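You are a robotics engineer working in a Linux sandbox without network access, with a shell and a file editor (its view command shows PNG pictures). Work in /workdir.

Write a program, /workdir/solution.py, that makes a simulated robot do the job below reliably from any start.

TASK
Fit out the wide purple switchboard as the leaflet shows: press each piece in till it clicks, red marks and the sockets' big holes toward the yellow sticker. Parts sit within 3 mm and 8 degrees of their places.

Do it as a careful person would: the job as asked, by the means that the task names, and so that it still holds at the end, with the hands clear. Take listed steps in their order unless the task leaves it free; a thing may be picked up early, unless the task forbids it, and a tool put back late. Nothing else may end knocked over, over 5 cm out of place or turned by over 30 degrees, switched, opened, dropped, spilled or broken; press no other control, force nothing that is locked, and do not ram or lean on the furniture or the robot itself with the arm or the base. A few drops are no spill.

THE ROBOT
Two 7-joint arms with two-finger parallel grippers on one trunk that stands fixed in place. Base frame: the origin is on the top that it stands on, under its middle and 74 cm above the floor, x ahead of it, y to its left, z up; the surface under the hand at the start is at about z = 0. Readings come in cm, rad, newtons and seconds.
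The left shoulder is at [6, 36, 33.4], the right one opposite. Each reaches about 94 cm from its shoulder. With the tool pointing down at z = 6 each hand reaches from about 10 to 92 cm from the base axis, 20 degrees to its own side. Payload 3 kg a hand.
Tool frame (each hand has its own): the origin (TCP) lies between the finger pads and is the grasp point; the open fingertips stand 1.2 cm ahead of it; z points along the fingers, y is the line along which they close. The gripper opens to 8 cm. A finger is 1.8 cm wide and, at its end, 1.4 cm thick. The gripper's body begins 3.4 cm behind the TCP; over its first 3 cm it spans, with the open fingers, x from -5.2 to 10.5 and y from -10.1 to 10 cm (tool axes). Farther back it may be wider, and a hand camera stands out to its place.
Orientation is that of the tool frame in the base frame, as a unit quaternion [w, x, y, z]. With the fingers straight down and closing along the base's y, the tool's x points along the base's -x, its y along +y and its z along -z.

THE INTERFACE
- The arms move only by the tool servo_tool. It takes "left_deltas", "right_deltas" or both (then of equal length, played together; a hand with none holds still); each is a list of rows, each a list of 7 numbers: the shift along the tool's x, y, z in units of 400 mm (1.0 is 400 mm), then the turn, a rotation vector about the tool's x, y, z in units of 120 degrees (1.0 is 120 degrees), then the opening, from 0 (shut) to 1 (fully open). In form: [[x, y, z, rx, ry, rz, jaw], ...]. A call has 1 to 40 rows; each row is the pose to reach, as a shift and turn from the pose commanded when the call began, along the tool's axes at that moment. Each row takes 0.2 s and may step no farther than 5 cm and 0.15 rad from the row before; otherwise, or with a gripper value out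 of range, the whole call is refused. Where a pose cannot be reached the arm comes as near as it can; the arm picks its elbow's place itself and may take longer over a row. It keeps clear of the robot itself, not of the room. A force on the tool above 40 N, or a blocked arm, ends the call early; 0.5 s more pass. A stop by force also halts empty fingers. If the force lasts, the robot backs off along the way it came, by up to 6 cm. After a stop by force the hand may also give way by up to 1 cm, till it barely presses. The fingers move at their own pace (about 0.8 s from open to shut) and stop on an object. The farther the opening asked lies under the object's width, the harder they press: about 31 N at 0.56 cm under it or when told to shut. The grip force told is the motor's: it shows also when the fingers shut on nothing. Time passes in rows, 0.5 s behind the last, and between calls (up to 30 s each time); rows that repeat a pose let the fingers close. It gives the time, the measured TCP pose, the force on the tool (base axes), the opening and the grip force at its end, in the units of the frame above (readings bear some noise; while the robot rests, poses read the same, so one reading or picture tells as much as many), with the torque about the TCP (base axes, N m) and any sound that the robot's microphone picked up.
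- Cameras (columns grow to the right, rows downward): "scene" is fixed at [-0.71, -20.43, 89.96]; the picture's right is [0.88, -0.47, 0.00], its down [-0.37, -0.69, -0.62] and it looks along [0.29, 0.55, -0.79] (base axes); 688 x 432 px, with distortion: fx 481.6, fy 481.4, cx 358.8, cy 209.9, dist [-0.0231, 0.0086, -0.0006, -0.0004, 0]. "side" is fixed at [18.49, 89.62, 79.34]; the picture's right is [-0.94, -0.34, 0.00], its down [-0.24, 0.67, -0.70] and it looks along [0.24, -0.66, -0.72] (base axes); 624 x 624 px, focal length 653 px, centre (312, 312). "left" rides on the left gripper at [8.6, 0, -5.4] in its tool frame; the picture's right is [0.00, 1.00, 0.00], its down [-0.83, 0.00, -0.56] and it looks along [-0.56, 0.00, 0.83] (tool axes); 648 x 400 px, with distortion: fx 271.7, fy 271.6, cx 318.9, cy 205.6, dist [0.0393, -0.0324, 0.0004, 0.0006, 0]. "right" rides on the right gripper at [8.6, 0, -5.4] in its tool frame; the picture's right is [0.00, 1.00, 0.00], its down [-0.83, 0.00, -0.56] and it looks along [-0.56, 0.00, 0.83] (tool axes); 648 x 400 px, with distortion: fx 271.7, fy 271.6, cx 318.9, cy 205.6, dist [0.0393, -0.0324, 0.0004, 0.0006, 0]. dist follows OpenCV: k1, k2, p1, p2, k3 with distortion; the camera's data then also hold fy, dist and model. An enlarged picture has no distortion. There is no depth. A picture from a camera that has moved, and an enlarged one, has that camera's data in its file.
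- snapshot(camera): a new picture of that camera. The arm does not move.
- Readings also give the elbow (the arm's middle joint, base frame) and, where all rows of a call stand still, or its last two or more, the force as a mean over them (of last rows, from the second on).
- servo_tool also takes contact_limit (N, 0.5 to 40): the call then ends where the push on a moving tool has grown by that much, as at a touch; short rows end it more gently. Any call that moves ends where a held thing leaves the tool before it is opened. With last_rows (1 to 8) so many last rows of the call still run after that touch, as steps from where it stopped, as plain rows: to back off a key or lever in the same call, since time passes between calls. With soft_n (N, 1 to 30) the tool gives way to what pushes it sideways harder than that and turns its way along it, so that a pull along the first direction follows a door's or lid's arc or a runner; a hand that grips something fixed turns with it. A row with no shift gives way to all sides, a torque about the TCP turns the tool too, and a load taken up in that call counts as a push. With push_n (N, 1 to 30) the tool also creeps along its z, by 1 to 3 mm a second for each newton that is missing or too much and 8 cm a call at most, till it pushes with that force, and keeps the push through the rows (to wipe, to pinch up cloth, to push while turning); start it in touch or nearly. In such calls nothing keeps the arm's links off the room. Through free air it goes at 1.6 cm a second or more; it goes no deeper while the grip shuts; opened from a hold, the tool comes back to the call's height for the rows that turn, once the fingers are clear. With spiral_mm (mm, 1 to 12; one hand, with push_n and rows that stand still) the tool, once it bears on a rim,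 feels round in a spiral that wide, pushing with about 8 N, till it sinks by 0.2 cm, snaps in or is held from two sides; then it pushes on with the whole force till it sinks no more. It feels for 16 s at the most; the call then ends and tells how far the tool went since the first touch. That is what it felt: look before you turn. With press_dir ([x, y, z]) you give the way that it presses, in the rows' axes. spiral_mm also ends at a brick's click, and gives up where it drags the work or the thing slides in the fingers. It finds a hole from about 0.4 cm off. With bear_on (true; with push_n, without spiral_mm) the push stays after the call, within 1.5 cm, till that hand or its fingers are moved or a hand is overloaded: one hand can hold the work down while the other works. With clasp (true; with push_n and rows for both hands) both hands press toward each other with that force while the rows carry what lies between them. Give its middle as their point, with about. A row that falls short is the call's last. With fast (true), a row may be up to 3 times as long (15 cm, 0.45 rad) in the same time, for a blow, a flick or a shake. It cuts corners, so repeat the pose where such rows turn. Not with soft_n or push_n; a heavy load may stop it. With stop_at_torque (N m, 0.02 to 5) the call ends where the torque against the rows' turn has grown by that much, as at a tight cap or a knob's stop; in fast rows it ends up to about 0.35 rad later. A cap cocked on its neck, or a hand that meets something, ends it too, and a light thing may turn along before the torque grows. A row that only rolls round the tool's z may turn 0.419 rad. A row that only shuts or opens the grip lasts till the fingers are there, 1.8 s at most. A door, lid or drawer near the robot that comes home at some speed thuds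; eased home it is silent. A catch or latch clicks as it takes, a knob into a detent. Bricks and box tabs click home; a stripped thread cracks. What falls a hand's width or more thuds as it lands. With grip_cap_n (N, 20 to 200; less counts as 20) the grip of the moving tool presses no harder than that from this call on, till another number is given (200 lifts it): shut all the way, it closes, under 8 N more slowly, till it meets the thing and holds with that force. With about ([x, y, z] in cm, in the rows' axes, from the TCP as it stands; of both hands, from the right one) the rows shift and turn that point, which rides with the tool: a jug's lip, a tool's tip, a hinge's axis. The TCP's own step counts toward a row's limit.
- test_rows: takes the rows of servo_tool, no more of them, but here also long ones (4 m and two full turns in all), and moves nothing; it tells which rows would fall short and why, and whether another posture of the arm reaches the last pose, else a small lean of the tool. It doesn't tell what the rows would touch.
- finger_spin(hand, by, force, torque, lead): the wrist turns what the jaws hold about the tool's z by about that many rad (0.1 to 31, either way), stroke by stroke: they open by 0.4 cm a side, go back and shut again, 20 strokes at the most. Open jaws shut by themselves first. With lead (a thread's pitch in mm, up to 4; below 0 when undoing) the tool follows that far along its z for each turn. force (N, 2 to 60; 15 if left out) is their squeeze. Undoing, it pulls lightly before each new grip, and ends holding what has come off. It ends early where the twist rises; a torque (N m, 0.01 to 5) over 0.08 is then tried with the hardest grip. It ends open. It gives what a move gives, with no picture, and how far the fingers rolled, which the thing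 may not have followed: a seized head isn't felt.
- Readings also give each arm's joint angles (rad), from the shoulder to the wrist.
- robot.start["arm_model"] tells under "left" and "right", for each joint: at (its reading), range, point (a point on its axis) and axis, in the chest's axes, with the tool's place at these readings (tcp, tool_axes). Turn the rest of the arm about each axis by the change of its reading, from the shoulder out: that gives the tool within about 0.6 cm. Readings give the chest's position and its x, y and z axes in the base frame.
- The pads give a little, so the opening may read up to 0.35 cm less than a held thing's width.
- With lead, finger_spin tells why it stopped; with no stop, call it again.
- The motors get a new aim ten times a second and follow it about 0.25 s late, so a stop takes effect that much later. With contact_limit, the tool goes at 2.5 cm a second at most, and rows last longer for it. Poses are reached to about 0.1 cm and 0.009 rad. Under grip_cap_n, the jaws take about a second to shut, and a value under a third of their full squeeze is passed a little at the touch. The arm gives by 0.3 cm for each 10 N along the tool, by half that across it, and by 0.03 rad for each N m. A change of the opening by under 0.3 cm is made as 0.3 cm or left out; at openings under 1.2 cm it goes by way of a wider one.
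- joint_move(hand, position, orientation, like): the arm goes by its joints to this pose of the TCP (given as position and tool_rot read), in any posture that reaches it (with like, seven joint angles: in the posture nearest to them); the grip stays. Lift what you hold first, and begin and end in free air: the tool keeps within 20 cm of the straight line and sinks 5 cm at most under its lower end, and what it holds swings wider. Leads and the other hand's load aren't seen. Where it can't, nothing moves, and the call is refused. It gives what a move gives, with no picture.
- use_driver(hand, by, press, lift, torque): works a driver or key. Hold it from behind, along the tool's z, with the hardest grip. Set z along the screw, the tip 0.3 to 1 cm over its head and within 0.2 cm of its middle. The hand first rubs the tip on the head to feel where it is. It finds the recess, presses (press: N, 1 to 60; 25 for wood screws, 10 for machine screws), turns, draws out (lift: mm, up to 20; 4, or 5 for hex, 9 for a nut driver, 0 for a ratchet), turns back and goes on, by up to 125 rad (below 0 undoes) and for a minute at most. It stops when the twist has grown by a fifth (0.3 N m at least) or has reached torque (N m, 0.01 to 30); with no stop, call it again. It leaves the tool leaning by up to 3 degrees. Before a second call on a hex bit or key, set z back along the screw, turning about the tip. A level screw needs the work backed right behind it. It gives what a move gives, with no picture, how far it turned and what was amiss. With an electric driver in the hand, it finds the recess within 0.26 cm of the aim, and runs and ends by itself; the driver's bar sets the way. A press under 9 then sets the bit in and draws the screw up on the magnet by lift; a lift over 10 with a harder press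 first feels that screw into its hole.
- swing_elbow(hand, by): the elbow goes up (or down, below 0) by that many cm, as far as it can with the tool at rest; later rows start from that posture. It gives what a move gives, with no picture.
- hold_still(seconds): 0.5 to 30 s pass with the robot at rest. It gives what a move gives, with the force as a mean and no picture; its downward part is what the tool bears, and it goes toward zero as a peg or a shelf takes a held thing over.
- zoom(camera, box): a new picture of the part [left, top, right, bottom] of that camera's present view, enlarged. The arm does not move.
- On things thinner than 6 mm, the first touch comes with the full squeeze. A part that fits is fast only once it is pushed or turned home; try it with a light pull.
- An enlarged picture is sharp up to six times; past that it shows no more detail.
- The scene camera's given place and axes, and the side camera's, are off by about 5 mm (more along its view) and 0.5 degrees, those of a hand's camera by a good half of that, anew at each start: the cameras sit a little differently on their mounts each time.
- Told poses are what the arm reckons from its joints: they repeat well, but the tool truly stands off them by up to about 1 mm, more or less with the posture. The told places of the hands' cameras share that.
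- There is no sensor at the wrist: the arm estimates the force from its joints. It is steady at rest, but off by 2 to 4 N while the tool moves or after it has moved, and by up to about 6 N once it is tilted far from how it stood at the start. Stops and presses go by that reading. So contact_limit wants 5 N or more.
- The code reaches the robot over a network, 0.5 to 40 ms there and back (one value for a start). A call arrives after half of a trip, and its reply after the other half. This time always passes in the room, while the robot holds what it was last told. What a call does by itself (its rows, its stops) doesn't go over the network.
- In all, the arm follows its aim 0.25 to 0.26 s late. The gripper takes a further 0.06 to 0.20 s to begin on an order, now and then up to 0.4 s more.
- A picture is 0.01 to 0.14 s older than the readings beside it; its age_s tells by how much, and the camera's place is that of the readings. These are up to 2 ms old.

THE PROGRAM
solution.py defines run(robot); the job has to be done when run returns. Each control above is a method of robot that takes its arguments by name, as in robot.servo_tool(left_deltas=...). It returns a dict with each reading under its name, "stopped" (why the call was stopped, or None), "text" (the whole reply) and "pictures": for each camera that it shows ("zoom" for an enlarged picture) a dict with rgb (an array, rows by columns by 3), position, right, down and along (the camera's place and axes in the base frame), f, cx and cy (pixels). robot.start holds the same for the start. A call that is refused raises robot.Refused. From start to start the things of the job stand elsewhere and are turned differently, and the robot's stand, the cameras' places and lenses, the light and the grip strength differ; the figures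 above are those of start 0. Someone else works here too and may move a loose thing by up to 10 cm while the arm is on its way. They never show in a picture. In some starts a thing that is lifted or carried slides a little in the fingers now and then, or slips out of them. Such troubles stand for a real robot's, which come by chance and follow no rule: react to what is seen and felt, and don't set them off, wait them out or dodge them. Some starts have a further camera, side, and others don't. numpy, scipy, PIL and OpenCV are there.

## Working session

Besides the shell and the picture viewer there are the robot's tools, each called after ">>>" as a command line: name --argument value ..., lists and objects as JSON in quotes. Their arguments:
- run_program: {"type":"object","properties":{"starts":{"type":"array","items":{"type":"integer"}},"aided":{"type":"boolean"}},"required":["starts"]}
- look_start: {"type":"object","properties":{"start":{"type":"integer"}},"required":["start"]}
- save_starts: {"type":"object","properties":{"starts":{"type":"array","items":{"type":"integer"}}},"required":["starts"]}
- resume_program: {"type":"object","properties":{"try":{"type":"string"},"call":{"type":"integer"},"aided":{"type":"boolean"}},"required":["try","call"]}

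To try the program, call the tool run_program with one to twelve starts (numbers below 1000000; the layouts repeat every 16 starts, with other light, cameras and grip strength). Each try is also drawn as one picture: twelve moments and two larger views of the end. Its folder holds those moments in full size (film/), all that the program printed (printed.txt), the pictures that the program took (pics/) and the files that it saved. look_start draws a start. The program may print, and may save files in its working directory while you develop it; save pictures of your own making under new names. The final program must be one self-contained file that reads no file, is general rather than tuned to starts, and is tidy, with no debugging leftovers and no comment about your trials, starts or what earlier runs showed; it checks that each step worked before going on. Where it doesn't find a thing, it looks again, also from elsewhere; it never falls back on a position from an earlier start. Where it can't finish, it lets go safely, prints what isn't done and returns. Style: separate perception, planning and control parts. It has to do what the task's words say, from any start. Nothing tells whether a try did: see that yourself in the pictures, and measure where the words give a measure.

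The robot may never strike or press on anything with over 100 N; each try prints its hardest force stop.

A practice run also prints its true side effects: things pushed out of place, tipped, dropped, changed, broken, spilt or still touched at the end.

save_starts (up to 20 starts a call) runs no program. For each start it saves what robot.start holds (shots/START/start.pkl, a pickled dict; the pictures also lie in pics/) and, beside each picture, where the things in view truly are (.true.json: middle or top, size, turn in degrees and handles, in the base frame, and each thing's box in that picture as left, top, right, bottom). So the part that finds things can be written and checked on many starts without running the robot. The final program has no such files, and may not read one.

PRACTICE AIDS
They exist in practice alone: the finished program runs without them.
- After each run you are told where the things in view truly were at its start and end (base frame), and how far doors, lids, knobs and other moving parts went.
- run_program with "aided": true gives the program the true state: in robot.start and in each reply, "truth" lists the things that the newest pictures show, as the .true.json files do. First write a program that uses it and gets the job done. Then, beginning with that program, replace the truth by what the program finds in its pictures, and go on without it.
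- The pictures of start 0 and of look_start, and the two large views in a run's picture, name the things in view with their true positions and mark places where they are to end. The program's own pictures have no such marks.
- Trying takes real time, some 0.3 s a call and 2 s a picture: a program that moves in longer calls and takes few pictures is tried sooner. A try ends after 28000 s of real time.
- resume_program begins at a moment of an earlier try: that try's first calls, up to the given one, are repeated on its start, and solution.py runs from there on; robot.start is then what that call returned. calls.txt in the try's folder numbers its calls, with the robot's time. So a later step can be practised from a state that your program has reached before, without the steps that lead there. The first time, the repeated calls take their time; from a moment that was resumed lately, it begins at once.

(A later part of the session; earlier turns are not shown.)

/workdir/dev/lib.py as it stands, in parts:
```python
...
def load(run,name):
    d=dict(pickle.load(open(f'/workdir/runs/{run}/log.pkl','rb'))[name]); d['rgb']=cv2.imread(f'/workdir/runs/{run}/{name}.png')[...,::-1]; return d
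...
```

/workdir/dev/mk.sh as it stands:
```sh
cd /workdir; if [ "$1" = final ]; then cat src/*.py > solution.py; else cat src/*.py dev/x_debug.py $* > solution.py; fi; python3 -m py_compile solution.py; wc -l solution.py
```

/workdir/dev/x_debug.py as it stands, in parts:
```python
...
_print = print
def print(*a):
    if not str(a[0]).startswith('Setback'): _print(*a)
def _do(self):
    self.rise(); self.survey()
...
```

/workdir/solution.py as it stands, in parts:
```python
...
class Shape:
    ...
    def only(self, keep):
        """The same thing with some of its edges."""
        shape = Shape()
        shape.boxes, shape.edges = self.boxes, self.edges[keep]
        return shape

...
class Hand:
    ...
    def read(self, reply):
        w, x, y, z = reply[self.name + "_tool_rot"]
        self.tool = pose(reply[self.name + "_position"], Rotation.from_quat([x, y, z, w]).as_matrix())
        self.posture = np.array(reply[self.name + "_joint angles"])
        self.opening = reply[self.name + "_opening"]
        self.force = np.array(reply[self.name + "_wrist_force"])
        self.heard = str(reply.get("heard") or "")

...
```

>>> run_program --starts '[0,2,5,14,12,4,7]' --aided true

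```text
start 0: the program crashed; ended at 2 s after 1 calls; force stops 0; side effects: none; picture: runs/020_start0/film.png
truly, at the start (base frame, cm): wide purple switchboard middle [37.7, 25.7, 2.5], turned -93.0 degrees; clip-in switch middle [21.5, 39.4, 1.1], turned 59.0 degrees; clip-in switch middle [47.3, 49.3, 1.1], turned -97.0 degrees; clip-in switch middle [23.5, 32.2, 1.1], turned 116.0 degrees; clip-in switch middle [15.0, 25.2, 1.1], turned -74.0 degrees; clip-in switch middle [34.8, 48.4, 1.1], turned -159.0 degrees; clip-in blank middle [59.0, 53.4, 0.9], turned -113.0 degrees; neon indicator middle [21.4, 17.1, 1.1], turned 142.0 degrees; clip-in socket middle [25.5, 2.1, 0.8], turned 50.0 degrees; clip-in socket middle [36.7, 4.8, 0.8], turned 32.0 degrees; fan regulator middle [10.4, 9.7, 2.0], turned 147.0 degrees; fuse holder middle [45.2, -4.4, 0.9], turned 110.0 degrees; regulator knob middle [21.8, 25.5, 0.9], turned -139.0 degrees; blue fuse middle [23.3, 11.0, 1.4], turned -75.0 degrees; switchboard leaflet middle [61.9, 24.5, 13.3], turned -90.0 degrees; yellow lamp dome middle [44.0, -15.0, 2.9], turned -90.0 degrees
truly, at the end (base frame, cm): wide purple switchboard middle [37.7, 25.7, 2.5], turned -93.0 degrees; clip-in switch middle [21.5, 39.4, 1.1], turned 59.0 degrees; clip-in switch middle [47.3, 49.3, 1.1], turned -97.0 degrees; clip-in switch middle [23.5, 32.2, 1.1], turned 116.0 degrees; clip-in switch middle [15.0, 25.2, 1.1], turned -74.0 degrees; clip-in switch middle [34.8, 48.4, 1.1], turned -159.0 degrees; clip-in blank middle [59.0, 53.4, 0.9], turned -113.0 degrees; neon indicator middle [21.4, 17.1, 1.1], turned 142.0 degrees; clip-in socket middle [25.5, 2.1, 0.8], turned 50.0 degrees; clip-in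 socket middle [36.7, 4.8, 0.8], turned 32.0 degrees; fan regulator middle [10.4, 9.7, 2.0], turned 147.0 degrees; fuse holder middle [45.2, -4.4, 0.9], turned 110.0 degrees; regulator knob middle [21.8, 25.5, 0.9], turned -139.0 degrees; blue fuse middle [23.3, 11.0, 1.4], turned -75.0 degrees; switchboard leaflet middle [61.9, 24.5, 13.3], turned -90.0 degrees; yellow lamp dome middle [44.0, -15.0, 2.9], turned -90.0 degrees
Traceback (most recent call last):
  File "solution.py", line 1947, in run
    try: _run(_Robot(robot))
         ~~~~^^^^^^^^^^^^^^^
  File "solution.py", line 1886, in run
    job.do()
    ~~~~~~^^
  File "solution.py", line 1967, in _do
    self.rise(); self.survey()
    ~~~~~~~~~^^
  File "solution.py", line 1594, in rise
    hand.move(lifted, pose(np.clip(lifted[:3, 3], (-np.inf, -np.inf, 42), (48, np.inf, np.inf)), lifted[:3, :3]))
    ~~~~~~~~~^^^^^^^^^^^^^^^^^^^^^^^^^^^^^^^^^^^^^^^^^^^^^^^^^^^^^^^^^^^^^^^^^^^^^^^^^^^^^^^^^^^^^^^^^^^^^^^^^^^^
  File "solution.py", line 1470, in move
    if not self.play(self.way(*way) + [targets[-1]]):
           ~~~~~~~~~^^^^^^^^^^^^^^^^^^^^^^^^^^^^^^^^
  File "solution.py", line 1444, in play
    reply = self.robot.servo_tool(**{self.name + "_deltas": rows.tolist()}, **options)
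  File "solution.py", line 2013, in g
    r=f(**kw)
  File "solution.py", line 1914, in g
    _log('     ', k[:5], n[0], len(rows), {a: b for a, b in kw.items() if a in ('contact_limit', 'push_n', 'spiral_mm')} or '', np.array(rep[n + '_position']), 'F', np.array(rep[n + '_wrist_force']), 'o', rep[n + '_opening'], rep['stopped'] or '', rep.get('heard') or '')
    ~~~~^^^^^^^^^^^^^^^^^^^^^^^^^^^^^^^^^^^^^^^^^^^^^^^^^^^^^^^^^^^^^^^^^^^^^^^^^^^^^^^^^^^^^^^^^^^^^^^^^^^^^^^^^^^^^^^^^^^^^^^^^^^^^^^^^^^^^^^^^^^^^^^^^^^^^^^^^^^^^^^^^^^^^^^^^^^^^^^^^^^^^^^^^^^^^^^^^^^^^^^^^^^^^^^^^^^^^^^^^^^^^^^^^^^^^^^^^^^^^^^^^^^^^^^^^^^^^^^^^^^^^^^
  File "solution.py", line 1899, in _log
    print(f'[{_N[0]:4d} t{_N[1]:6.1f} r{_time.time()-_T0:5.0f}]', *a, file=_LOG, flush=True)
    ~~~~~^^^^^^^^^^^^^^^^^^^^^^^^^^^^^^^^^^^^^^^^^^^^^^^^^^^^^^^^^^^^^^^^^^^^^^^^^^^^^^^^^^^
TypeError: print() got an unexpected keyword argument 'file'

During handling of the above exception, another exception occurred:

Traceback (most recent call last):
  File "solution.py", line 1949, in run
    _log(_tb.format_exc()); print(_tb.format_exc()[-700:])
    ~~~~^^^^^^^^^^^^^^^^^^
  File "solution.py", line 1899, in _log
    print(f'[{_N[0]:4d} t{_N[1]:6.1f} r{_time.time()-_T0:5.0f}]', *a, file=_LOG, flush=True)
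    ~~~~~^^^^^^^^^^^^^^^^^^^^^^^^^^^^^^^^^^^^^^^^^^^^^^^^^^^^^^^^^^^^^^^^^^^^^^^^^^^^^^^^^^^
TypeError: print() got an unexpected keyword argument 'file'

start 2: the program crashed; ended at 2 s after 1 calls; force stops 0; side effects: none; picture: runs/020_start2/film.png
truly, at the start (base frame, cm): wide purple switchboard middle [36.5, 34.5, 2.5], turned -90.0 degrees; clip-in switch middle [44.0, 54.4, 1.1], turned 28.0 degrees; clip-in switch middle [21.5, 52.8, 1.1], turned -78.0 degrees; clip-in switch middle [17.2, 59.2, 1.1], turned -71.0 degrees; clip-in switch middle [47.8, 39.9, 1.1], turned 7.0 degrees; clip-in switch middle [35.7, 59.9, 1.1], turned 131.0 degrees; clip-in blank middle [47.5, 62.4, 0.9], turned 97.0 degrees; neon indicator middle [17.4, 9.3, 1.1], turned -173.0 degrees; clip-in socket middle [22.1, 35.4, 0.8], turned -174.0 degrees; clip-in socket middle [33.3, 11.8, 0.8], turned -154.0 degrees; fan regulator middle [44.3, 12.4, 2.0], turned 123.0 degrees; fuse holder middle [14.0, 21.3, 0.9], turned 159.0 degrees; regulator knob middle [20.8, 28.3, 0.9], turned 120.0 degrees; blue fuse middle [24.6, 47.5, 1.4], turned 1.0 degrees; yellow lamp dome middle [44.0, -5.0, 2.9], turned -90.0 degrees; switchboard leaflet middle [62.2, 34.0, 13.3], turned -90.0 degrees
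truly, at the end (base frame, cm): wide purple switchboard middle [36.5, 34.5, 2.5], turned -90.0 degrees; clip-in switch middle [44.0, 54.4, 1.1], turned 28.0 degrees; clip-in switch middle [21.5, 52.8, 1.1], turned -78.0 degrees; clip-in switch middle [17.2, 59.2, 1.1], turned -71.0 degrees; clip-in switch middle [47.8, 39.9, 1.1], turned 7.0 degrees; clip-in switch middle [35.7, 59.9, 1.1], turned 131.0 degrees; clip-in blank middle [47.5, 62.4, 0.9], turned 97.0 degrees; neon indicator middle [17.4, 9.3, 1.1], turned -173.0 degrees; clip-in socket middle [22.1, 35.4, 0.8], turned -174.0 degrees; clip-in socket middle [33.3, 11.8, 0.8], turned -154.0 degrees; fan regulator middle [44.3, 12.4, 2.0], turned 123.0 degrees; fuse holder middle [14.0, 21.3, 0.9], turned 159.0 degrees; regulator knob middle [20.8, 28.3, 0.9], turned 120.0 degrees; blue fuse middle [24.6, 47.5, 1.4], turned 1.0 degrees; yellow lamp dome middle [44.0, -5.0, 2.9], turned -90.0 degrees; switchboard leaflet middle [62.2, 34.0, 13.3], turned -90.0 degrees
Traceback (most recent call last):
  File "solution.py", line 1947, in run
    try: _run(_Robot(robot))
         ~~~~^^^^^^^^^^^^^^^
  File "solution.py", line 1886, in run
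    job.do()
    ~~~~~~^^
  File "solution.py", line 1967, in _do
    self.rise(); self.survey()
    ~~~~~~~~~^^
  File "solution.py", line 1594, in rise
    hand.move(lifted, pose(np.clip(lifted[:3, 3], (-np.inf, -np.inf, 42), (48, np.inf, np.inf)), lifted[:3, :3]))
    ~~~~~~~~~^^^^^^^^^^^^^^^^^^^^^^^^^^^^^^^^^^^^^^^^^^^^^^^^^^^^^^^^^^^^^^^^^^^^^^^^^^^^^^^^^^^^^^^^^^^^^^^^^^^^
  File "solution.py", line 1470, in move
    if not self.play(self.way(*way) + [targets[-1]]):
           ~~~~~~~~~^^^^^^^^^^^^^^^^^^^^^^^^^^^^^^^^
  File "solution.py", line 1444, in play
    reply = self.robot.servo_tool(**{self.name + "_deltas": rows.tolist()}, **options)
  File "solution.py", line 2013, in g
    r=f(**kw)
  File "solution.py", line 1914, in g
    _log('     ', k[:5], n[0], len(rows), {a: b for a, b in kw.items() if a in ('contact_limit', 'push_n', 'spiral_mm')} or '', np.array(rep[n + '_position']), 'F', np.array(rep[n + '_wrist_force']), 'o', rep[n + '_opening'], rep['stopped'] or '', rep.get('heard') or '')
    ~~~~^^^^^^^^^^^^^^^^^^^^^^^^^^^^^^^^^^^^^^^^^^^^^^^^^^^^^^^^^^^^^^^^^^^^^^^^^^^^^^^^^^^^^^^^^^^^^^^^^^^^^^^^^^^^^^^^^^^^^^^^^^^^^^^^^^^^^^^^^^^^^^^^^^^^^^^^^^^^^^^^^^^^^^^^^^^^^^^^^^^^^^^^^^^^^^^^^^^^^^^^^^^^^^^^^^^^^^^^^^^^^^^^^^^^^^^^^^^^^^^^^^^^^^^^^^^^^^^^^^^^^^^
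  File "solution.py", line 1899, in _log
    print(f'[{_N[0]:4d} t{_N[1]:6.1f} r{_time.time()-_T0:5.0f}]', *a, file=_LOG, flush=True)
    ~~~~~^^^^^^^^^^^^^^^^^^^^^^^^^^^^^^^^^^^^^^^^^^^^^^^^^^^^^^^^^^^^^^^^^^^^^^^^^^^^^^^^^^^
TypeError: print() got an unexpected keyword argument 'file'

During handling of the above exception, another exception occurred:

Traceback (most recent call last):
  File "solution.py", line 1949, in run
    _log(_tb.format_exc()); print(_tb.format_exc()[-700:])
    ~~~~^^^^^^^^^^^^^^^^^^
  File "solution.py", line 1899, in _log
    print(f'[{_N[0]:4d} t{_N[1]:6.1f} r{_time.time()-_T0:5.0f}]', *a, file=_LOG, flush=True)
    ~~~~~^^^^^^^^^^^^^^^^^^^^^^^^^^^^^^^^^^^^^^^^^^^^^^^^^^^^^^^^^^^^^^^^^^^^^^^^^^^^^^^^^^^
TypeError: print() got an unexpected keyword argument 'file'

start 5: the program crashed; ended at 1 s after 1 calls; force stops 0; side effects: none; picture: runs/020_start5/film.png
truly, at the start (base frame, cm): wide purple switchboard middle [36.5, 19.5, 2.5], turned -90.0 degrees; clip-in switch middle [23.7, 12.1, 1.1], turned -16.0 degrees; clip-in switch middle [29.9, 41.2, 1.1], turned 113.0 degrees; clip-in switch middle [38.0, 38.2, 1.1], turned 85.0 degrees; clip-in switch middle [44.6, 46.5, 1.1], turned 21.0 degrees; clip-in switch middle [22.1, 43.9, 1.1], turned 47.0 degrees; clip-in blank middle [37.8, 44.7, 0.9], turned 153.0 degrees; neon indicator middle [39.3, 1.2, 1.1], turned -66.0 degrees; clip-in socket middle [28.0, -9.0, 0.8], turned 71.0 degrees; clip-in socket middle [15.4, -0.7, 0.8], turned -59.0 degrees; fan regulator middle [27.5, 0.8, 2.0], turned -86.0 degrees; fuse holder middle [39.7, -8.7, 0.9], turned -80.0 degrees; regulator knob middle [16.9, 12.1, 0.9], turned 99.0 degrees; blue fuse middle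 [15.4, 27.3, 1.4], turned -33.0 degrees; switchboard leaflet middle [60.1, 19.5, 13.3], turned -87.0 degrees; long side middle [50.0, 61.0, 2.0], turned -2.0 degrees
truly, at the end (base frame, cm): wide purple switchboard middle [36.5, 19.5, 2.5], turned -90.0 degrees; clip-in switch middle [23.7, 12.1, 1.1], turned -16.0 degrees; clip-in switch middle [29.9, 41.2, 1.1], turned 113.0 degrees; clip-in switch middle [38.0, 38.2, 1.1], turned 85.0 degrees; clip-in switch middle [44.6, 46.5, 1.1], turned 21.0 degrees; clip-in switch middle [22.1, 43.9, 1.1], turned 47.0 degrees; clip-in blank middle [37.8, 44.7, 0.9], turned 153.0 degrees; neon indicator middle [39.3, 1.2, 1.1], turned -66.0 degrees; clip-in socket middle [28.0, -9.0, 0.8], turned 71.0 degrees; clip-in socket middle [15.4, -0.7, 0.8], turned -59.0 degrees; fan regulator middle [27.5, 0.8, 2.0], turned -86.0 degrees; fuse holder middle [39.7, -8.7, 0.9], turned -80.0 degrees; regulator knob middle [16.9, 12.1, 0.9], turned 99.0 degrees; blue fuse middle [15.4, 27.3, 1.4], turned -33.0 degrees; switchboard leaflet middle [60.1, 19.5, 13.3], turned -87.0 degrees; yellow lamp dome middle [44.0, -20.0, 2.9], turned -90.0 degrees
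Traceback (most recent call last):
  File "solution.py", line 1947, in run
    try: _run(_Robot(robot))
         ~~~~^^^^^^^^^^^^^^^
  File "solution.py", line 1886, in run
    job.do()
    ~~~~~~^^
  File "solution.py", line 1967, in _do
    self.rise(); self.survey()
    ~~~~~~~~~^^
  File "solution.py", line 1594, in rise
    hand.move(lifted, pose(np.clip(lifted[:3, 3], (-np.inf, -np.inf, 42), (48, np.inf, np.inf)), lifted[:3, :3]))
    ~~~~~~~~~^^^^^^^^^^^^^^^^^^^^^^^^^^^^^^^^^^^^^^^^^^^^^^^^^^^^^^^^^^^^^^^^^^^^^^^^^^^^^^^^^^^^^^^^^^^^^^^^^^^^
  File "solution.py", line 1470, in move
    if not self.play(self.way(*way) + [targets[-1]]):
           ~~~~~~~~~^^^^^^^^^^^^^^^^^^^^^^^^^^^^^^^^
  File "solution.py", line 1444, in play
    reply = self.robot.servo_tool(**{self.name + "_deltas": rows.tolist()}, **options)
  File "solution.py", line 2013, in g
    r=f(**kw)
  File "solution.py", line 1914, in g
    _log('     ', k[:5], n[0], len(rows), {a: b for a, b in kw.items() if a in ('contact_limit', 'push_n', 'spiral_mm')} or '', np.array(rep[n + '_position']), 'F', np.array(rep[n + '_wrist_force']), 'o', rep[n + '_opening'], rep['stopped'] or '', rep.get('heard') or '')
    ~~~~^^^^^^^^^^^^^^^^^^^^^^^^^^^^^^^^^^^^^^^^^^^^^^^^^^^^^^^^^^^^^^^^^^^^^^^^^^^^^^^^^^^^^^^^^^^^^^^^^^^^^^^^^^^^^^^^^^^^^^^^^^^^^^^^^^^^^^^^^^^^^^^^^^^^^^^^^^^^^^^^^^^^^^^^^^^^^^^^^^^^^^^^^^^^^^^^^^^^^^^^^^^^^^^^^^^^^^^^^^^^^^^^^^^^^^^^^^^^^^^^^^^^^^^^^^^^^^^^^^^^^^^
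  File "solution.py", line 1899, in _log
    print(f'[{_N[0]:4d} t{_N[1]:6.1f} r{_time.time()-_T0:5.0f}]', *a, file=_LOG, flush=True)
    ~~~~~^^^^^^^^^^^^^^^^^^^^^^^^^^^^^^^^^^^^^^^^^^^^^^^^^^^^^^^^^^^^^^^^^^^^^^^^^^^^^^^^^^^
TypeError: print() got an unexpected keyword argument 'file'

During handling of the above exception, another exception occurred:

Traceback (most recent call last):
  File "solution.py", line 1949, in run
    _log(_tb.format_exc()); print(_tb.format_exc()[-700:])
    ~~~~^^^^^^^^^^^^^^^^^^
  File "solution.py", line 1899, in _log
    print(f'[{_N[0]:4d} t{_N[1]:6.1f} r{_time.time()-_T0:5.0f}]', *a, file=_LOG, flush=True)
    ~~~~~^^^^^^^^^^^^^^^^^^^^^^^^^^^^^^^^^^^^^^^^^^^^^^^^^^^^^^^^^^^^^^^^^^^^^^^^^^^^^^^^^^^
TypeError: print() got an unexpected keyword argument 'file'

start 14: the program crashed; ended at 2 s after 1 calls; force stops 0; side effects: none; picture: runs/020_start14/film.png
truly, at the start (base frame, cm): wide purple switchboard middle [31.5, 9.5, 2.5], turned -90.0 degrees; clip-in switch middle [31.3, 34.1, 1.1], turned -178.0 degrees; clip-in switch middle [57.1, 38.0, 1.1], turned -105.0 degrees; clip-in switch middle [39.4, 29.4, 1.1], turned -107.0 degrees; clip-in switch middle [17.9, 27.9, 1.1], turned 46.0 degrees; clip-in switch middle [24.1, 36.7, 1.1], turned 72.0 degrees; clip-in blank middle [43.0, 22.7, 0.9], turned -177.0 degrees; neon indicator middle [41.9, -21.8, 1.1], turned 72.0 degrees; clip-in socket middle [17.2, -12.4, 0.8], turned -69.0 degrees; clip-in socket middle [34.1, -10.5, 0.8], turned 75.0 degrees; fan regulator middle [27.9, -19.8, 2.0], turned 144.0 degrees; fuse holder middle [41.7, -10.9, 0.9], turned -176.0 degrees; regulator knob middle [24.2, -12.1, 0.9], turned 15.0 degrees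; blue fuse middle [14.7, -0.4, 1.4], turned -20.0 degrees; switchboard leaflet middle [56.9, 9.5, 13.3], turned -90.0 degrees; yellow lamp dome middle [39.0, -30.0, 2.9], turned -90.0 degrees
truly, at the end (base frame, cm): wide purple switchboard middle [31.5, 9.5, 2.5], turned -90.0 degrees; clip-in switch middle [31.3, 34.1, 1.1], turned -178.0 degrees; clip-in switch middle [57.1, 38.0, 1.1], turned -105.0 degrees; clip-in switch middle [39.4, 29.4, 1.1], turned -107.0 degrees; clip-in switch middle [17.9, 27.9, 1.1], turned 46.0 degrees; clip-in switch middle [24.1, 36.7, 1.1], turned 72.0 degrees; clip-in blank middle [43.0, 22.7, 0.9], turned -177.0 degrees; neon indicator middle [41.9, -21.8, 1.1], turned 72.0 degrees; clip-in socket middle [17.2, -12.4, 0.8], turned -69.0 degrees; clip-in socket middle [34.1, -10.5, 0.8], turned 75.0 degrees; fan regulator middle [27.9, -19.8, 2.0], turned 144.0 degrees; fuse holder middle [41.7, -10.9, 0.9], turned -176.0 degrees; regulator knob middle [24.2, -12.1, 0.9], turned 15.0 degrees; blue fuse middle [14.7, -0.4, 1.4], turned -20.0 degrees; switchboard leaflet middle [56.9, 9.5, 13.3], turned -90.0 degrees; yellow lamp dome middle [39.0, -30.0, 2.9], turned -90.0 degrees
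Traceback (most recent call last):
  File "solution.py", line 1947, in run
    try: _run(_Robot(robot))
         ~~~~^^^^^^^^^^^^^^^
  File "solution.py", line 1886, in run
    job.do()
    ~~~~~~^^
  File "solution.py", line 1967, in _do
    self.rise(); self.survey()
    ~~~~~~~~~^^
  File "solution.py", line 1594, in rise
    hand.move(lifted, pose(np.clip(lifted[:3, 3], (-np.inf, -np.inf, 42), (48, np.inf, np.inf)), lifted[:3, :3]))
    ~~~~~~~~~^^^^^^^^^^^^^^^^^^^^^^^^^^^^^^^^^^^^^^^^^^^^^^^^^^^^^^^^^^^^^^^^^^^^^^^^^^^^^^^^^^^^^^^^^^^^^^^^^^^^
  File "solution.py", line 1470, in move
    if not self.play(self.way(*way) + [targets[-1]]):
           ~~~~~~~~~^^^^^^^^^^^^^^^^^^^^^^^^^^^^^^^^
  File "solution.py", line 1444, in play
    reply = self.robot.servo_tool(**{self.name + "_deltas": rows.tolist()}, **options)
  File "solution.py", line 2013, in g
    r=f(**kw)
  File "solution.py", line 1914, in g
    _log('     ', k[:5], n[0], len(rows), {a: b for a, b in kw.items() if a in ('contact_limit', 'push_n', 'spiral_mm')} or '', np.array(rep[n + '_position']), 'F', np.array(rep[n + '_wrist_force']), 'o', rep[n + '_opening'], rep['stopped'] or '', rep.get('heard') or '')
    ~~~~^^^^^^^^^^^^^^^^^^^^^^^^^^^^^^^^^^^^^^^^^^^^^^^^^^^^^^^^^^^^^^^^^^^^^^^^^^^^^^^^^^^^^^^^^^^^^^^^^^^^^^^^^^^^^^^^^^^^^^^^^^^^^^^^^^^^^^^^^^^^^^^^^^^^^^^^^^^^^^^^^^^^^^^^^^^^^^^^^^^^^^^^^^^^^^^^^^^^^^^^^^^^^^^^^^^^^^^^^^^^^^^^^^^^^^^^^^^^^^^^^^^^^^^^^^^^^^^^^^^^^^^
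  File "solution.py", line 1899, in _log
    print(f'[{_N[0]:4d} t{_N[1]:6.1f} r{_time.time()-_T0:5.0f}]', *a, file=_LOG, flush=True)
    ~~~~~^^^^^^^^^^^^^^^^^^^^^^^^^^^^^^^^^^^^^^^^^^^^^^^^^^^^^^^^^^^^^^^^^^^^^^^^^^^^^^^^^^^
TypeError: print() got an unexpected keyword argument 'file'

During handling of the above exception, another exception occurred:

Traceback (most recent call last):
  File "solution.py", line 1949, in run
    _log(_tb.format_exc()); print(_tb.format_exc()[-700:])
    ~~~~^^^^^^^^^^^^^^^^^^
  File "solution.py", line 1899, in _log
    print(f'[{_N[0]:4d} t{_N[1]:6.1f} r{_time.time()-_T0:5.0f}]', *a, file=_LOG, flush=True)
    ~~~~~^^^^^^^^^^^^^^^^^^^^^^^^^^^^^^^^^^^^^^^^^^^^^^^^^^^^^^^^^^^^^^^^^^^^^^^^^^^^^^^^^^^
TypeError: print() got an unexpected keyword argument 'file'

start 12: the program crashed; ended at 1 s after 1 calls; force stops 0; side effects: none; picture: runs/020_start12/film.png
truly, at the start (base frame, cm): wide purple switchboard middle [31.3, 11.6, 2.5], turned -94.0 degrees; clip-in switch middle [14.7, 6.2, 1.1], turned 67.0 degrees; clip-in switch middle [16.9, 23.8, 1.1], turned 122.0 degrees; clip-in switch middle [40.5, 33.3, 1.1], turned 8.0 degrees; clip-in switch middle [57.8, 36.6, 1.1], turned -52.0 degrees; clip-in switch middle [24.2, 35.6, 1.1], turned 59.0 degrees; clip-in blank middle [33.6, 33.4, 0.9], turned 156.0 degrees; neon indicator middle [16.7, -16.2, 1.1], turned -109.0 degrees; clip-in socket middle [2.6, -11.4, 0.8], turned 167.0 degrees; clip-in socket middle [12.5, 14.8, 0.8], turned 30.0 degrees; fan regulator middle [32.2, -11.0, 2.0], turned -22.0 degrees; fuse holder middle [31.0, -19.7, 0.9], turned 23.0 degrees; regulator knob middle [24.2, -14.8, 0.9], turned 28.0 degrees; blue fuse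 middle [7.9, 22.9, 1.4], turned 101.0 degrees; switchboard leaflet middle [56.9, 9.5, 13.3], turned -90.0 degrees; long side middle [45.0, 57.5, 2.0], turned 2.0 degrees
truly, at the end (base frame, cm): wide purple switchboard middle [31.3, 11.6, 2.5], turned -94.0 degrees; clip-in switch middle [14.7, 6.2, 1.1], turned 67.0 degrees; clip-in switch middle [16.9, 23.8, 1.1], turned 122.0 degrees; clip-in switch middle [40.5, 33.3, 1.1], turned 8.0 degrees; clip-in switch middle [57.8, 36.6, 1.1], turned -52.0 degrees; clip-in switch middle [24.2, 35.6, 1.1], turned 59.0 degrees; clip-in blank middle [33.6, 33.4, 0.9], turned 156.0 degrees; neon indicator middle [16.7, -16.2, 1.1], turned -109.0 degrees; clip-in socket middle [2.6, -11.4, 0.8], turned 167.0 degrees; clip-in socket middle [12.5, 14.8, 0.8], turned 30.0 degrees; fan regulator middle [32.2, -11.0, 2.0], turned -22.0 degrees; fuse holder middle [31.0, -19.7, 0.9], turned 23.0 degrees; regulator knob middle [24.2, -14.8, 0.9], turned 28.0 degrees; blue fuse middle [7.9, 22.9, 1.4], turned 101.0 degrees; switchboard leaflet middle [56.9, 9.5, 13.3], turned -90.0 degrees; long side middle [45.0, 57.5, 2.0], turned 2.0 degrees
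Traceback (most recent call last):
  File "solution.py", line 1947, in run
    try: _run(_Robot(robot))
         ~~~~^^^^^^^^^^^^^^^
  File "solution.py", line 1886, in run
    job.do()
    ~~~~~~^^
  File "solution.py", line 1967, in _do
    self.rise(); self.survey()
    ~~~~~~~~~^^
  File "solution.py", line 1594, in rise
    hand.move(lifted, pose(np.clip(lifted[:3, 3], (-np.inf, -np.inf, 42), (48, np.inf, np.inf)), lifted[:3, :3]))
    ~~~~~~~~~^^^^^^^^^^^^^^^^^^^^^^^^^^^^^^^^^^^^^^^^^^^^^^^^^^^^^^^^^^^^^^^^^^^^^^^^^^^^^^^^^^^^^^^^^^^^^^^^^^^^
  File "solution.py", line 1470, in move
    if not self.play(self.way(*way) + [targets[-1]]):
           ~~~~~~~~~^^^^^^^^^^^^^^^^^^^^^^^^^^^^^^^^
  File "solution.py", line 1444, in play
    reply = self.robot.servo_tool(**{self.name + "_deltas": rows.tolist()}, **options)
  File "solution.py", line 2013, in g
    r=f(**kw)
  File "solution.py", line 1914, in g
    _log('     ', k[:5], n[0], len(rows), {a: b for a, b in kw.items() if a in ('contact_limit', 'push_n', 'spiral_mm')} or '', np.array(rep[n + '_position']), 'F', np.array(rep[n + '_wrist_force']), 'o', rep[n + '_opening'], rep['stopped'] or '', rep.get('heard') or '')
    ~~~~^^^^^^^^^^^^^^^^^^^^^^^^^^^^^^^^^^^^^^^^^^^^^^^^^^^^^^^^^^^^^^^^^^^^^^^^^^^^^^^^^^^^^^^^^^^^^^^^^^^^^^^^^^^^^^^^^^^^^^^^^^^^^^^^^^^^^^^^^^^^^^^^^^^^^^^^^^^^^^^^^^^^^^^^^^^^^^^^^^^^^^^^^^^^^^^^^^^^^^^^^^^^^^^^^^^^^^^^^^^^^^^^^^^^^^^^^^^^^^^^^^^^^^^^^^^^^^^^^^^^^^^
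  File "solution.py", line 1899, in _log
    print(f'[{_N[0]:4d} t{_N[1]:6.1f} r{_time.time()-_T0:5.0f}]', *a, file=_LOG, flush=True)
    ~~~~~^^^^^^^^^^^^^^^^^^^^^^^^^^^^^^^^^^^^^^^^^^^^^^^^^^^^^^^^^^^^^^^^^^^^^^^^^^^^^^^^^^^
TypeError: print() got an unexpected keyword argument 'file'

During handling of the above exception, another exception occurred:

Traceback (most recent call last):
  File "solution.py", line 1949, in run
    _log(_tb.format_exc()); print(_tb.format_exc()[-700:])
    ~~~~^^^^^^^^^^^^^^^^^^
  File "solution.py", line 1899, in _log
    print(f'[{_N[0]:4d} t{_N[1]:6.1f} r{_time.time()-_T0:5.0f}]', *a, file=_LOG, flush=True)
    ~~~~~^^^^^^^^^^^^^^^^^^^^^^^^^^^^^^^^^^^^^^^^^^^^^^^^^^^^^^^^^^^^^^^^^^^^^^^^^^^^^^^^^^^
TypeError: print() got an unexpected keyword argument 'file'

start 4: the program crashed; ended at 2 s after 1 calls; force stops 0; side effects: none; picture: runs/020_start4/film.png
truly, at the start (base frame, cm): wide purple switchboard middle [31.5, 9.5, 2.5], turned -90.0 degrees; clip-in switch middle [3.2, 23.2, 1.1], turned -168.0 degrees; clip-in switch middle [50.0, 36.6, 1.1], turned -64.0 degrees; clip-in switch middle [42.7, 24.4, 1.1], turned -173.0 degrees; clip-in switch middle [10.0, 17.3, 1.1], turned -171.0 degrees; clip-in switch middle [24.7, 34.3, 1.1], turned -142.0 degrees; clip-in blank middle [33.3, 33.2, 0.9], turned -75.0 degrees; neon indicator middle [44.9, -20.4, 1.1], turned -105.0 degrees; clip-in socket middle [14.3, -14.1, 0.8], turned 138.0 degrees; clip-in socket middle [27.4, -11.5, 0.8], turned -15.0 degrees; fan regulator middle [40.4, -10.0, 2.0], turned -105.0 degrees; fuse holder middle [30.5, -20.0, 0.9], turned 53.0 degrees; regulator knob middle [14.7, 7.0, 0.9], turned 34.0 degrees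; blue fuse middle [20.2, 1.9, 1.4], turned 31.0 degrees; switchboard leaflet middle [56.9, 9.5, 13.3], turned -90.0 degrees; long side middle [45.0, 51.0, 2.0], turned -2.0 degrees
truly, at the end (base frame, cm): wide purple switchboard middle [31.5, 9.5, 2.5], turned -90.0 degrees; clip-in switch middle [3.2, 23.2, 1.1], turned -168.0 degrees; clip-in switch middle [50.0, 36.6, 1.1], turned -64.0 degrees; clip-in switch middle [42.7, 24.4, 1.1], turned -173.0 degrees; clip-in switch middle [10.0, 17.3, 1.1], turned -171.0 degrees; clip-in switch middle [24.7, 34.3, 1.1], turned -142.0 degrees; clip-in blank middle [33.3, 33.2, 0.9], turned -75.0 degrees; neon indicator middle [44.9, -20.4, 1.1], turned -105.0 degrees; clip-in socket middle [14.3, -14.1, 0.8], turned 138.0 degrees; clip-in socket middle [27.4, -11.5, 0.8], turned -15.0 degrees; fan regulator middle [40.4, -10.0, 2.0], turned -105.0 degrees; fuse holder middle [30.5, -20.0, 0.9], turned 53.0 degrees; regulator knob middle [14.7, 7.0, 0.9], turned 34.0 degrees; blue fuse middle [20.2, 1.9, 1.4], turned 31.0 degrees; switchboard leaflet middle [56.9, 9.5, 13.3], turned -90.0 degrees; yellow lamp dome middle [39.0, -30.0, 2.9], turned -90.0 degrees
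Traceback (most recent call last):
  File "solution.py", line 1947, in run
    try: _run(_Robot(robot))
         ~~~~^^^^^^^^^^^^^^^
  File "solution.py", line 1886, in run
    job.do()
    ~~~~~~^^
  File "solution.py", line 1967, in _do
    self.rise(); self.survey()
    ~~~~~~~~~^^
  File "solution.py", line 1594, in rise
    hand.move(lifted, pose(np.clip(lifted[:3, 3], (-np.inf, -np.inf, 42), (48, np.inf, np.inf)), lifted[:3, :3]))
    ~~~~~~~~~^^^^^^^^^^^^^^^^^^^^^^^^^^^^^^^^^^^^^^^^^^^^^^^^^^^^^^^^^^^^^^^^^^^^^^^^^^^^^^^^^^^^^^^^^^^^^^^^^^^^
  File "solution.py", line 1470, in move
    if not self.play(self.way(*way) + [targets[-1]]):
           ~~~~~~~~~^^^^^^^^^^^^^^^^^^^^^^^^^^^^^^^^
  File "solution.py", line 1444, in play
    reply = self.robot.servo_tool(**{self.name + "_deltas": rows.tolist()}, **options)
  File "solution.py", line 2013, in g
    r=f(**kw)
  File "solution.py", line 1914, in g
    _log('     ', k[:5], n[0], len(rows), {a: b for a, b in kw.items() if a in ('contact_limit', 'push_n', 'spiral_mm')} or '', np.array(rep[n + '_position']), 'F', np.array(rep[n + '_wrist_force']), 'o', rep[n + '_opening'], rep['stopped'] or '', rep.get('heard') or '')
    ~~~~^^^^^^^^^^^^^^^^^^^^^^^^^^^^^^^^^^^^^^^^^^^^^^^^^^^^^^^^^^^^^^^^^^^^^^^^^^^^^^^^^^^^^^^^^^^^^^^^^^^^^^^^^^^^^^^^^^^^^^^^^^^^^^^^^^^^^^^^^^^^^^^^^^^^^^^^^^^^^^^^^^^^^^^^^^^^^^^^^^^^^^^^^^^^^^^^^^^^^^^^^^^^^^^^^^^^^^^^^^^^^^^^^^^^^^^^^^^^^^^^^^^^^^^^^^^^^^^^^^^^^^^
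  File "solution.py", line 1899, in _log
    print(f'[{_N[0]:4d} t{_N[1]:6.1f} r{_time.time()-_T0:5.0f}]', *a, file=_LOG, flush=True)
    ~~~~~^^^^^^^^^^^^^^^^^^^^^^^^^^^^^^^^^^^^^^^^^^^^^^^^^^^^^^^^^^^^^^^^^^^^^^^^^^^^^^^^^^^
TypeError: print() got an unexpected keyword argument 'file'

During handling of the above exception, another exception occurred:

Traceback (most recent call last):
  File "solution.py", line 1949, in run
    _log(_tb.format_exc()); print(_tb.format_exc()[-700:])
    ~~~~^^^^^^^^^^^^^^^^^^
  File "solution.py", line 1899, in _log
    print(f'[{_N[0]:4d} t{_N[1]:6.1f} r{_time.time()-_T0:5.0f}]', *a, file=_LOG, flush=True)
    ~~~~~^^^^^^^^^^^^^^^^^^^^^^^^^^^^^^^^^^^^^^^^^^^^^^^^^^^^^^^^^^^^^^^^^^^^^^^^^^^^^^^^^^^
TypeError: print() got an unexpected keyword argument 'file'

start 7: the program crashed; ended at 2 s after 1 calls; force stops 0; side effects: none; picture: runs/020_start7/film.png
truly, at the start (base frame, cm): wide purple switchboard middle [34.7, 13.4, 2.5], turned -91.0 degrees; clip-in switch middle [28.3, 32.9, 1.1], turned 170.0 degrees; clip-in switch middle [19.8, 12.9, 1.1], turned -98.0 degrees; clip-in switch middle [42.1, 32.5, 1.1], turned -167.0 degrees; clip-in switch middle [21.9, 27.8, 1.1], turned -177.0 degrees; clip-in switch middle [25.1, 42.0, 1.1], turned -85.0 degrees; clip-in blank middle [41.4, 39.7, 0.9], turned 85.0 degrees; neon indicator middle [20.3, -1.1, 1.1], turned 133.0 degrees; clip-in socket middle [17.8, -10.1, 0.8], turned -53.0 degrees; clip-in socket middle [33.9, -11.4, 0.8], turned -86.0 degrees; fan regulator middle [52.0, -17.6, 2.0], turned -51.0 degrees; fuse holder middle [44.3, -5.1, 0.9], turned 106.0 degrees; regulator knob middle [14.2, -18.6, 0.9], turned -123.0 degrees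; blue fuse middle [47.3, 19.2, 1.4], turned 154.0 degrees; switchboard leaflet middle [61.9, 14.5, 13.3], turned -90.0 degrees; long side middle [50.0, 56.0, 2.0], turned -2.0 degrees
truly, at the end (base frame, cm): wide purple switchboard middle [34.7, 13.4, 2.5], turned -91.0 degrees; clip-in switch middle [28.3, 32.9, 1.1], turned 170.0 degrees; clip-in switch middle [19.8, 12.9, 1.1], turned -98.0 degrees; clip-in switch middle [42.1, 32.5, 1.1], turned -167.0 degrees; clip-in switch middle [21.9, 27.8, 1.1], turned -177.0 degrees; clip-in switch middle [25.1, 42.0, 1.1], turned -85.0 degrees; clip-in blank middle [41.4, 39.7, 0.9], turned 85.0 degrees; neon indicator middle [20.3, -1.1, 1.1], turned 133.0 degrees; clip-in socket middle [17.8, -10.1, 0.8], turned -53.0 degrees; clip-in socket middle [33.9, -11.4, 0.8], turned -86.0 degrees; fan regulator middle [52.0, -17.6, 2.0], turned -51.0 degrees; fuse holder middle [44.3, -5.1, 0.9], turned 106.0 degrees; regulator knob middle [14.2, -18.6, 0.9], turned -123.0 degrees; blue fuse middle [47.3, 19.2, 1.4], turned 154.0 degrees; switchboard leaflet middle [61.9, 14.5, 13.3], turned -90.0 degrees; yellow lamp dome middle [44.0, -25.0, 2.9], turned -90.0 degrees
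Traceback (most recent call last):
  File "solution.py", line 1947, in run
    try: _run(_Robot(robot))
         ~~~~^^^^^^^^^^^^^^^
  File "solution.py", line 1886, in run
    job.do()
    ~~~~~~^^
  File "solution.py", line 1967, in _do
    self.rise(); self.survey()
    ~~~~~~~~~^^
  File "solution.py", line 1594, in rise
    hand.move(lifted, pose(np.clip(lifted[:3, 3], (-np.inf, -np.inf, 42), (48, np.inf, np.inf)), lifted[:3, :3]))
    ~~~~~~~~~^^^^^^^^^^^^^^^^^^^^^^^^^^^^^^^^^^^^^^^^^^^^^^^^^^^^^^^^^^^^^^^^^^^^^^^^^^^^^^^^^^^^^^^^^^^^^^^^^^^^
  File "solution.py", line 1470, in move
    if not self.play(self.way(*way) + [targets[-1]]):
           ~~~~~~~~~^^^^^^^^^^^^^^^^^^^^^^^^^^^^^^^^
  File "solution.py", line 1444, in play
    reply = self.robot.servo_tool(**{self.name + "_deltas": rows.tolist()}, **options)
  File "solution.py", line 2013, in g
    r=f(**kw)
  File "solution.py", line 1914, in g
    _log('     ', k[:5], n[0], len(rows), {a: b for a, b in kw.items() if a in ('contact_limit', 'push_n', 'spiral_mm')} or '', np.array(rep[n + '_position']), 'F', np.array(rep[n + '_wrist_force']), 'o', rep[n + '_opening'], rep['stopped'] or '', rep.get('heard') or '')
    ~~~~^^^^^^^^^^^^^^^^^^^^^^^^^^^^^^^^^^^^^^^^^^^^^^^^^^^^^^^^^^^^^^^^^^^^^^^^^^^^^^^^^^^^^^^^^^^^^^^^^^^^^^^^^^^^^^^^^^^^^^^^^^^^^^^^^^^^^^^^^^^^^^^^^^^^^^^^^^^^^^^^^^^^^^^^^^^^^^^^^^^^^^^^^^^^^^^^^^^^^^^^^^^^^^^^^^^^^^^^^^^^^^^^^^^^^^^^^^^^^^^^^^^^^^^^^^^^^^^^^^^^^^^
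  File "solution.py", line 1899, in _log
    print(f'[{_N[0]:4d} t{_N[1]:6.1f} r{_time.time()-_T0:5.0f}]', *a, file=_LOG, flush=True)
    ~~~~~^^^^^^^^^^^^^^^^^^^^^^^^^^^^^^^^^^^^^^^^^^^^^^^^^^^^^^^^^^^^^^^^^^^^^^^^^^^^^^^^^^^
TypeError: print() got an unexpected keyword argument 'file'

During handling of the above exception, another exception occurred:

Traceback (most recent call last):
  File "solution.py", line 1949, in run
    _log(_tb.format_exc()); print(_tb.format_exc()[-700:])
    ~~~~^^^^^^^^^^^^^^^^^^
  File "solution.py", line 1899, in _log
    print(f'[{_N[0]:4d} t{_N[1]:6.1f} r{_time.time()-_T0:5.0f}]', *a, file=_LOG, flush=True)
    ~~~~~^^^^^^^^^^^^^^^^^^^^^^^^^^^^^^^^^^^^^^^^^^^^^^^^^^^^^^^^^^^^^^^^^^^^^^^^^^^^^^^^^^^
TypeError: print() got an unexpected keyword argument 'file'
```

```bash
cd /workdir/dev; python3 - <<'EOF'
s=open('x_debug.py').read()
s=s.replace("def print(*a):\n    if not str(a[0]).startswith('Setback'): _print(*a)\n","def print(*a, **k):\n    if not str(a[0]).startswith('Setback'): _print(*a, **k)\n").replace("print(_tb.format_exc()[-700:])","print('CRASH', _tb.format_exc()[-120:])")
open('x_debug.py','w').write(s)
EOF
cat > smoke.py <<'EOF'
"""Runs solution.py against a mock that returns start pictures; catches early crashes only."""
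import os,pickle,runpy,sys,numpy as np
os.makedirs('/tmp/smoke',exist_ok=True); os.chdir('/tmp/smoke')
class Done(BaseException): pass
class R:
    class Refused(Exception): pass
    def __init__(s): s.start=pickle.load(open('/workdir/shots/0/start.pkl','rb')); s.n=0
    def __getattr__(s,k):
        def f(**kw):
            s.n+=1
            if s.n>12: raise Done
            return {**s.start,'pictures':{'zoom':s.start['pictures']['left']}}
        return f
try: runpy.run_path('/workdir/solution.py')['run'](R())
except Done: print('smoke ok')
EOF
cd ..; echo 'python3 -m pyflakes solution.py 2>/dev/null | head -5; python3 dev/smoke.py | cut -c1-100' >> dev/mk.sh; bash dev/mk.sh dev/x_drop.py
```

```text
2023 solution.py
Stopping: the left hand fell short.
Not fitted: socket, socket, regulator, fuse holder, switch, switch, switch, switch, switch, blank, n
```

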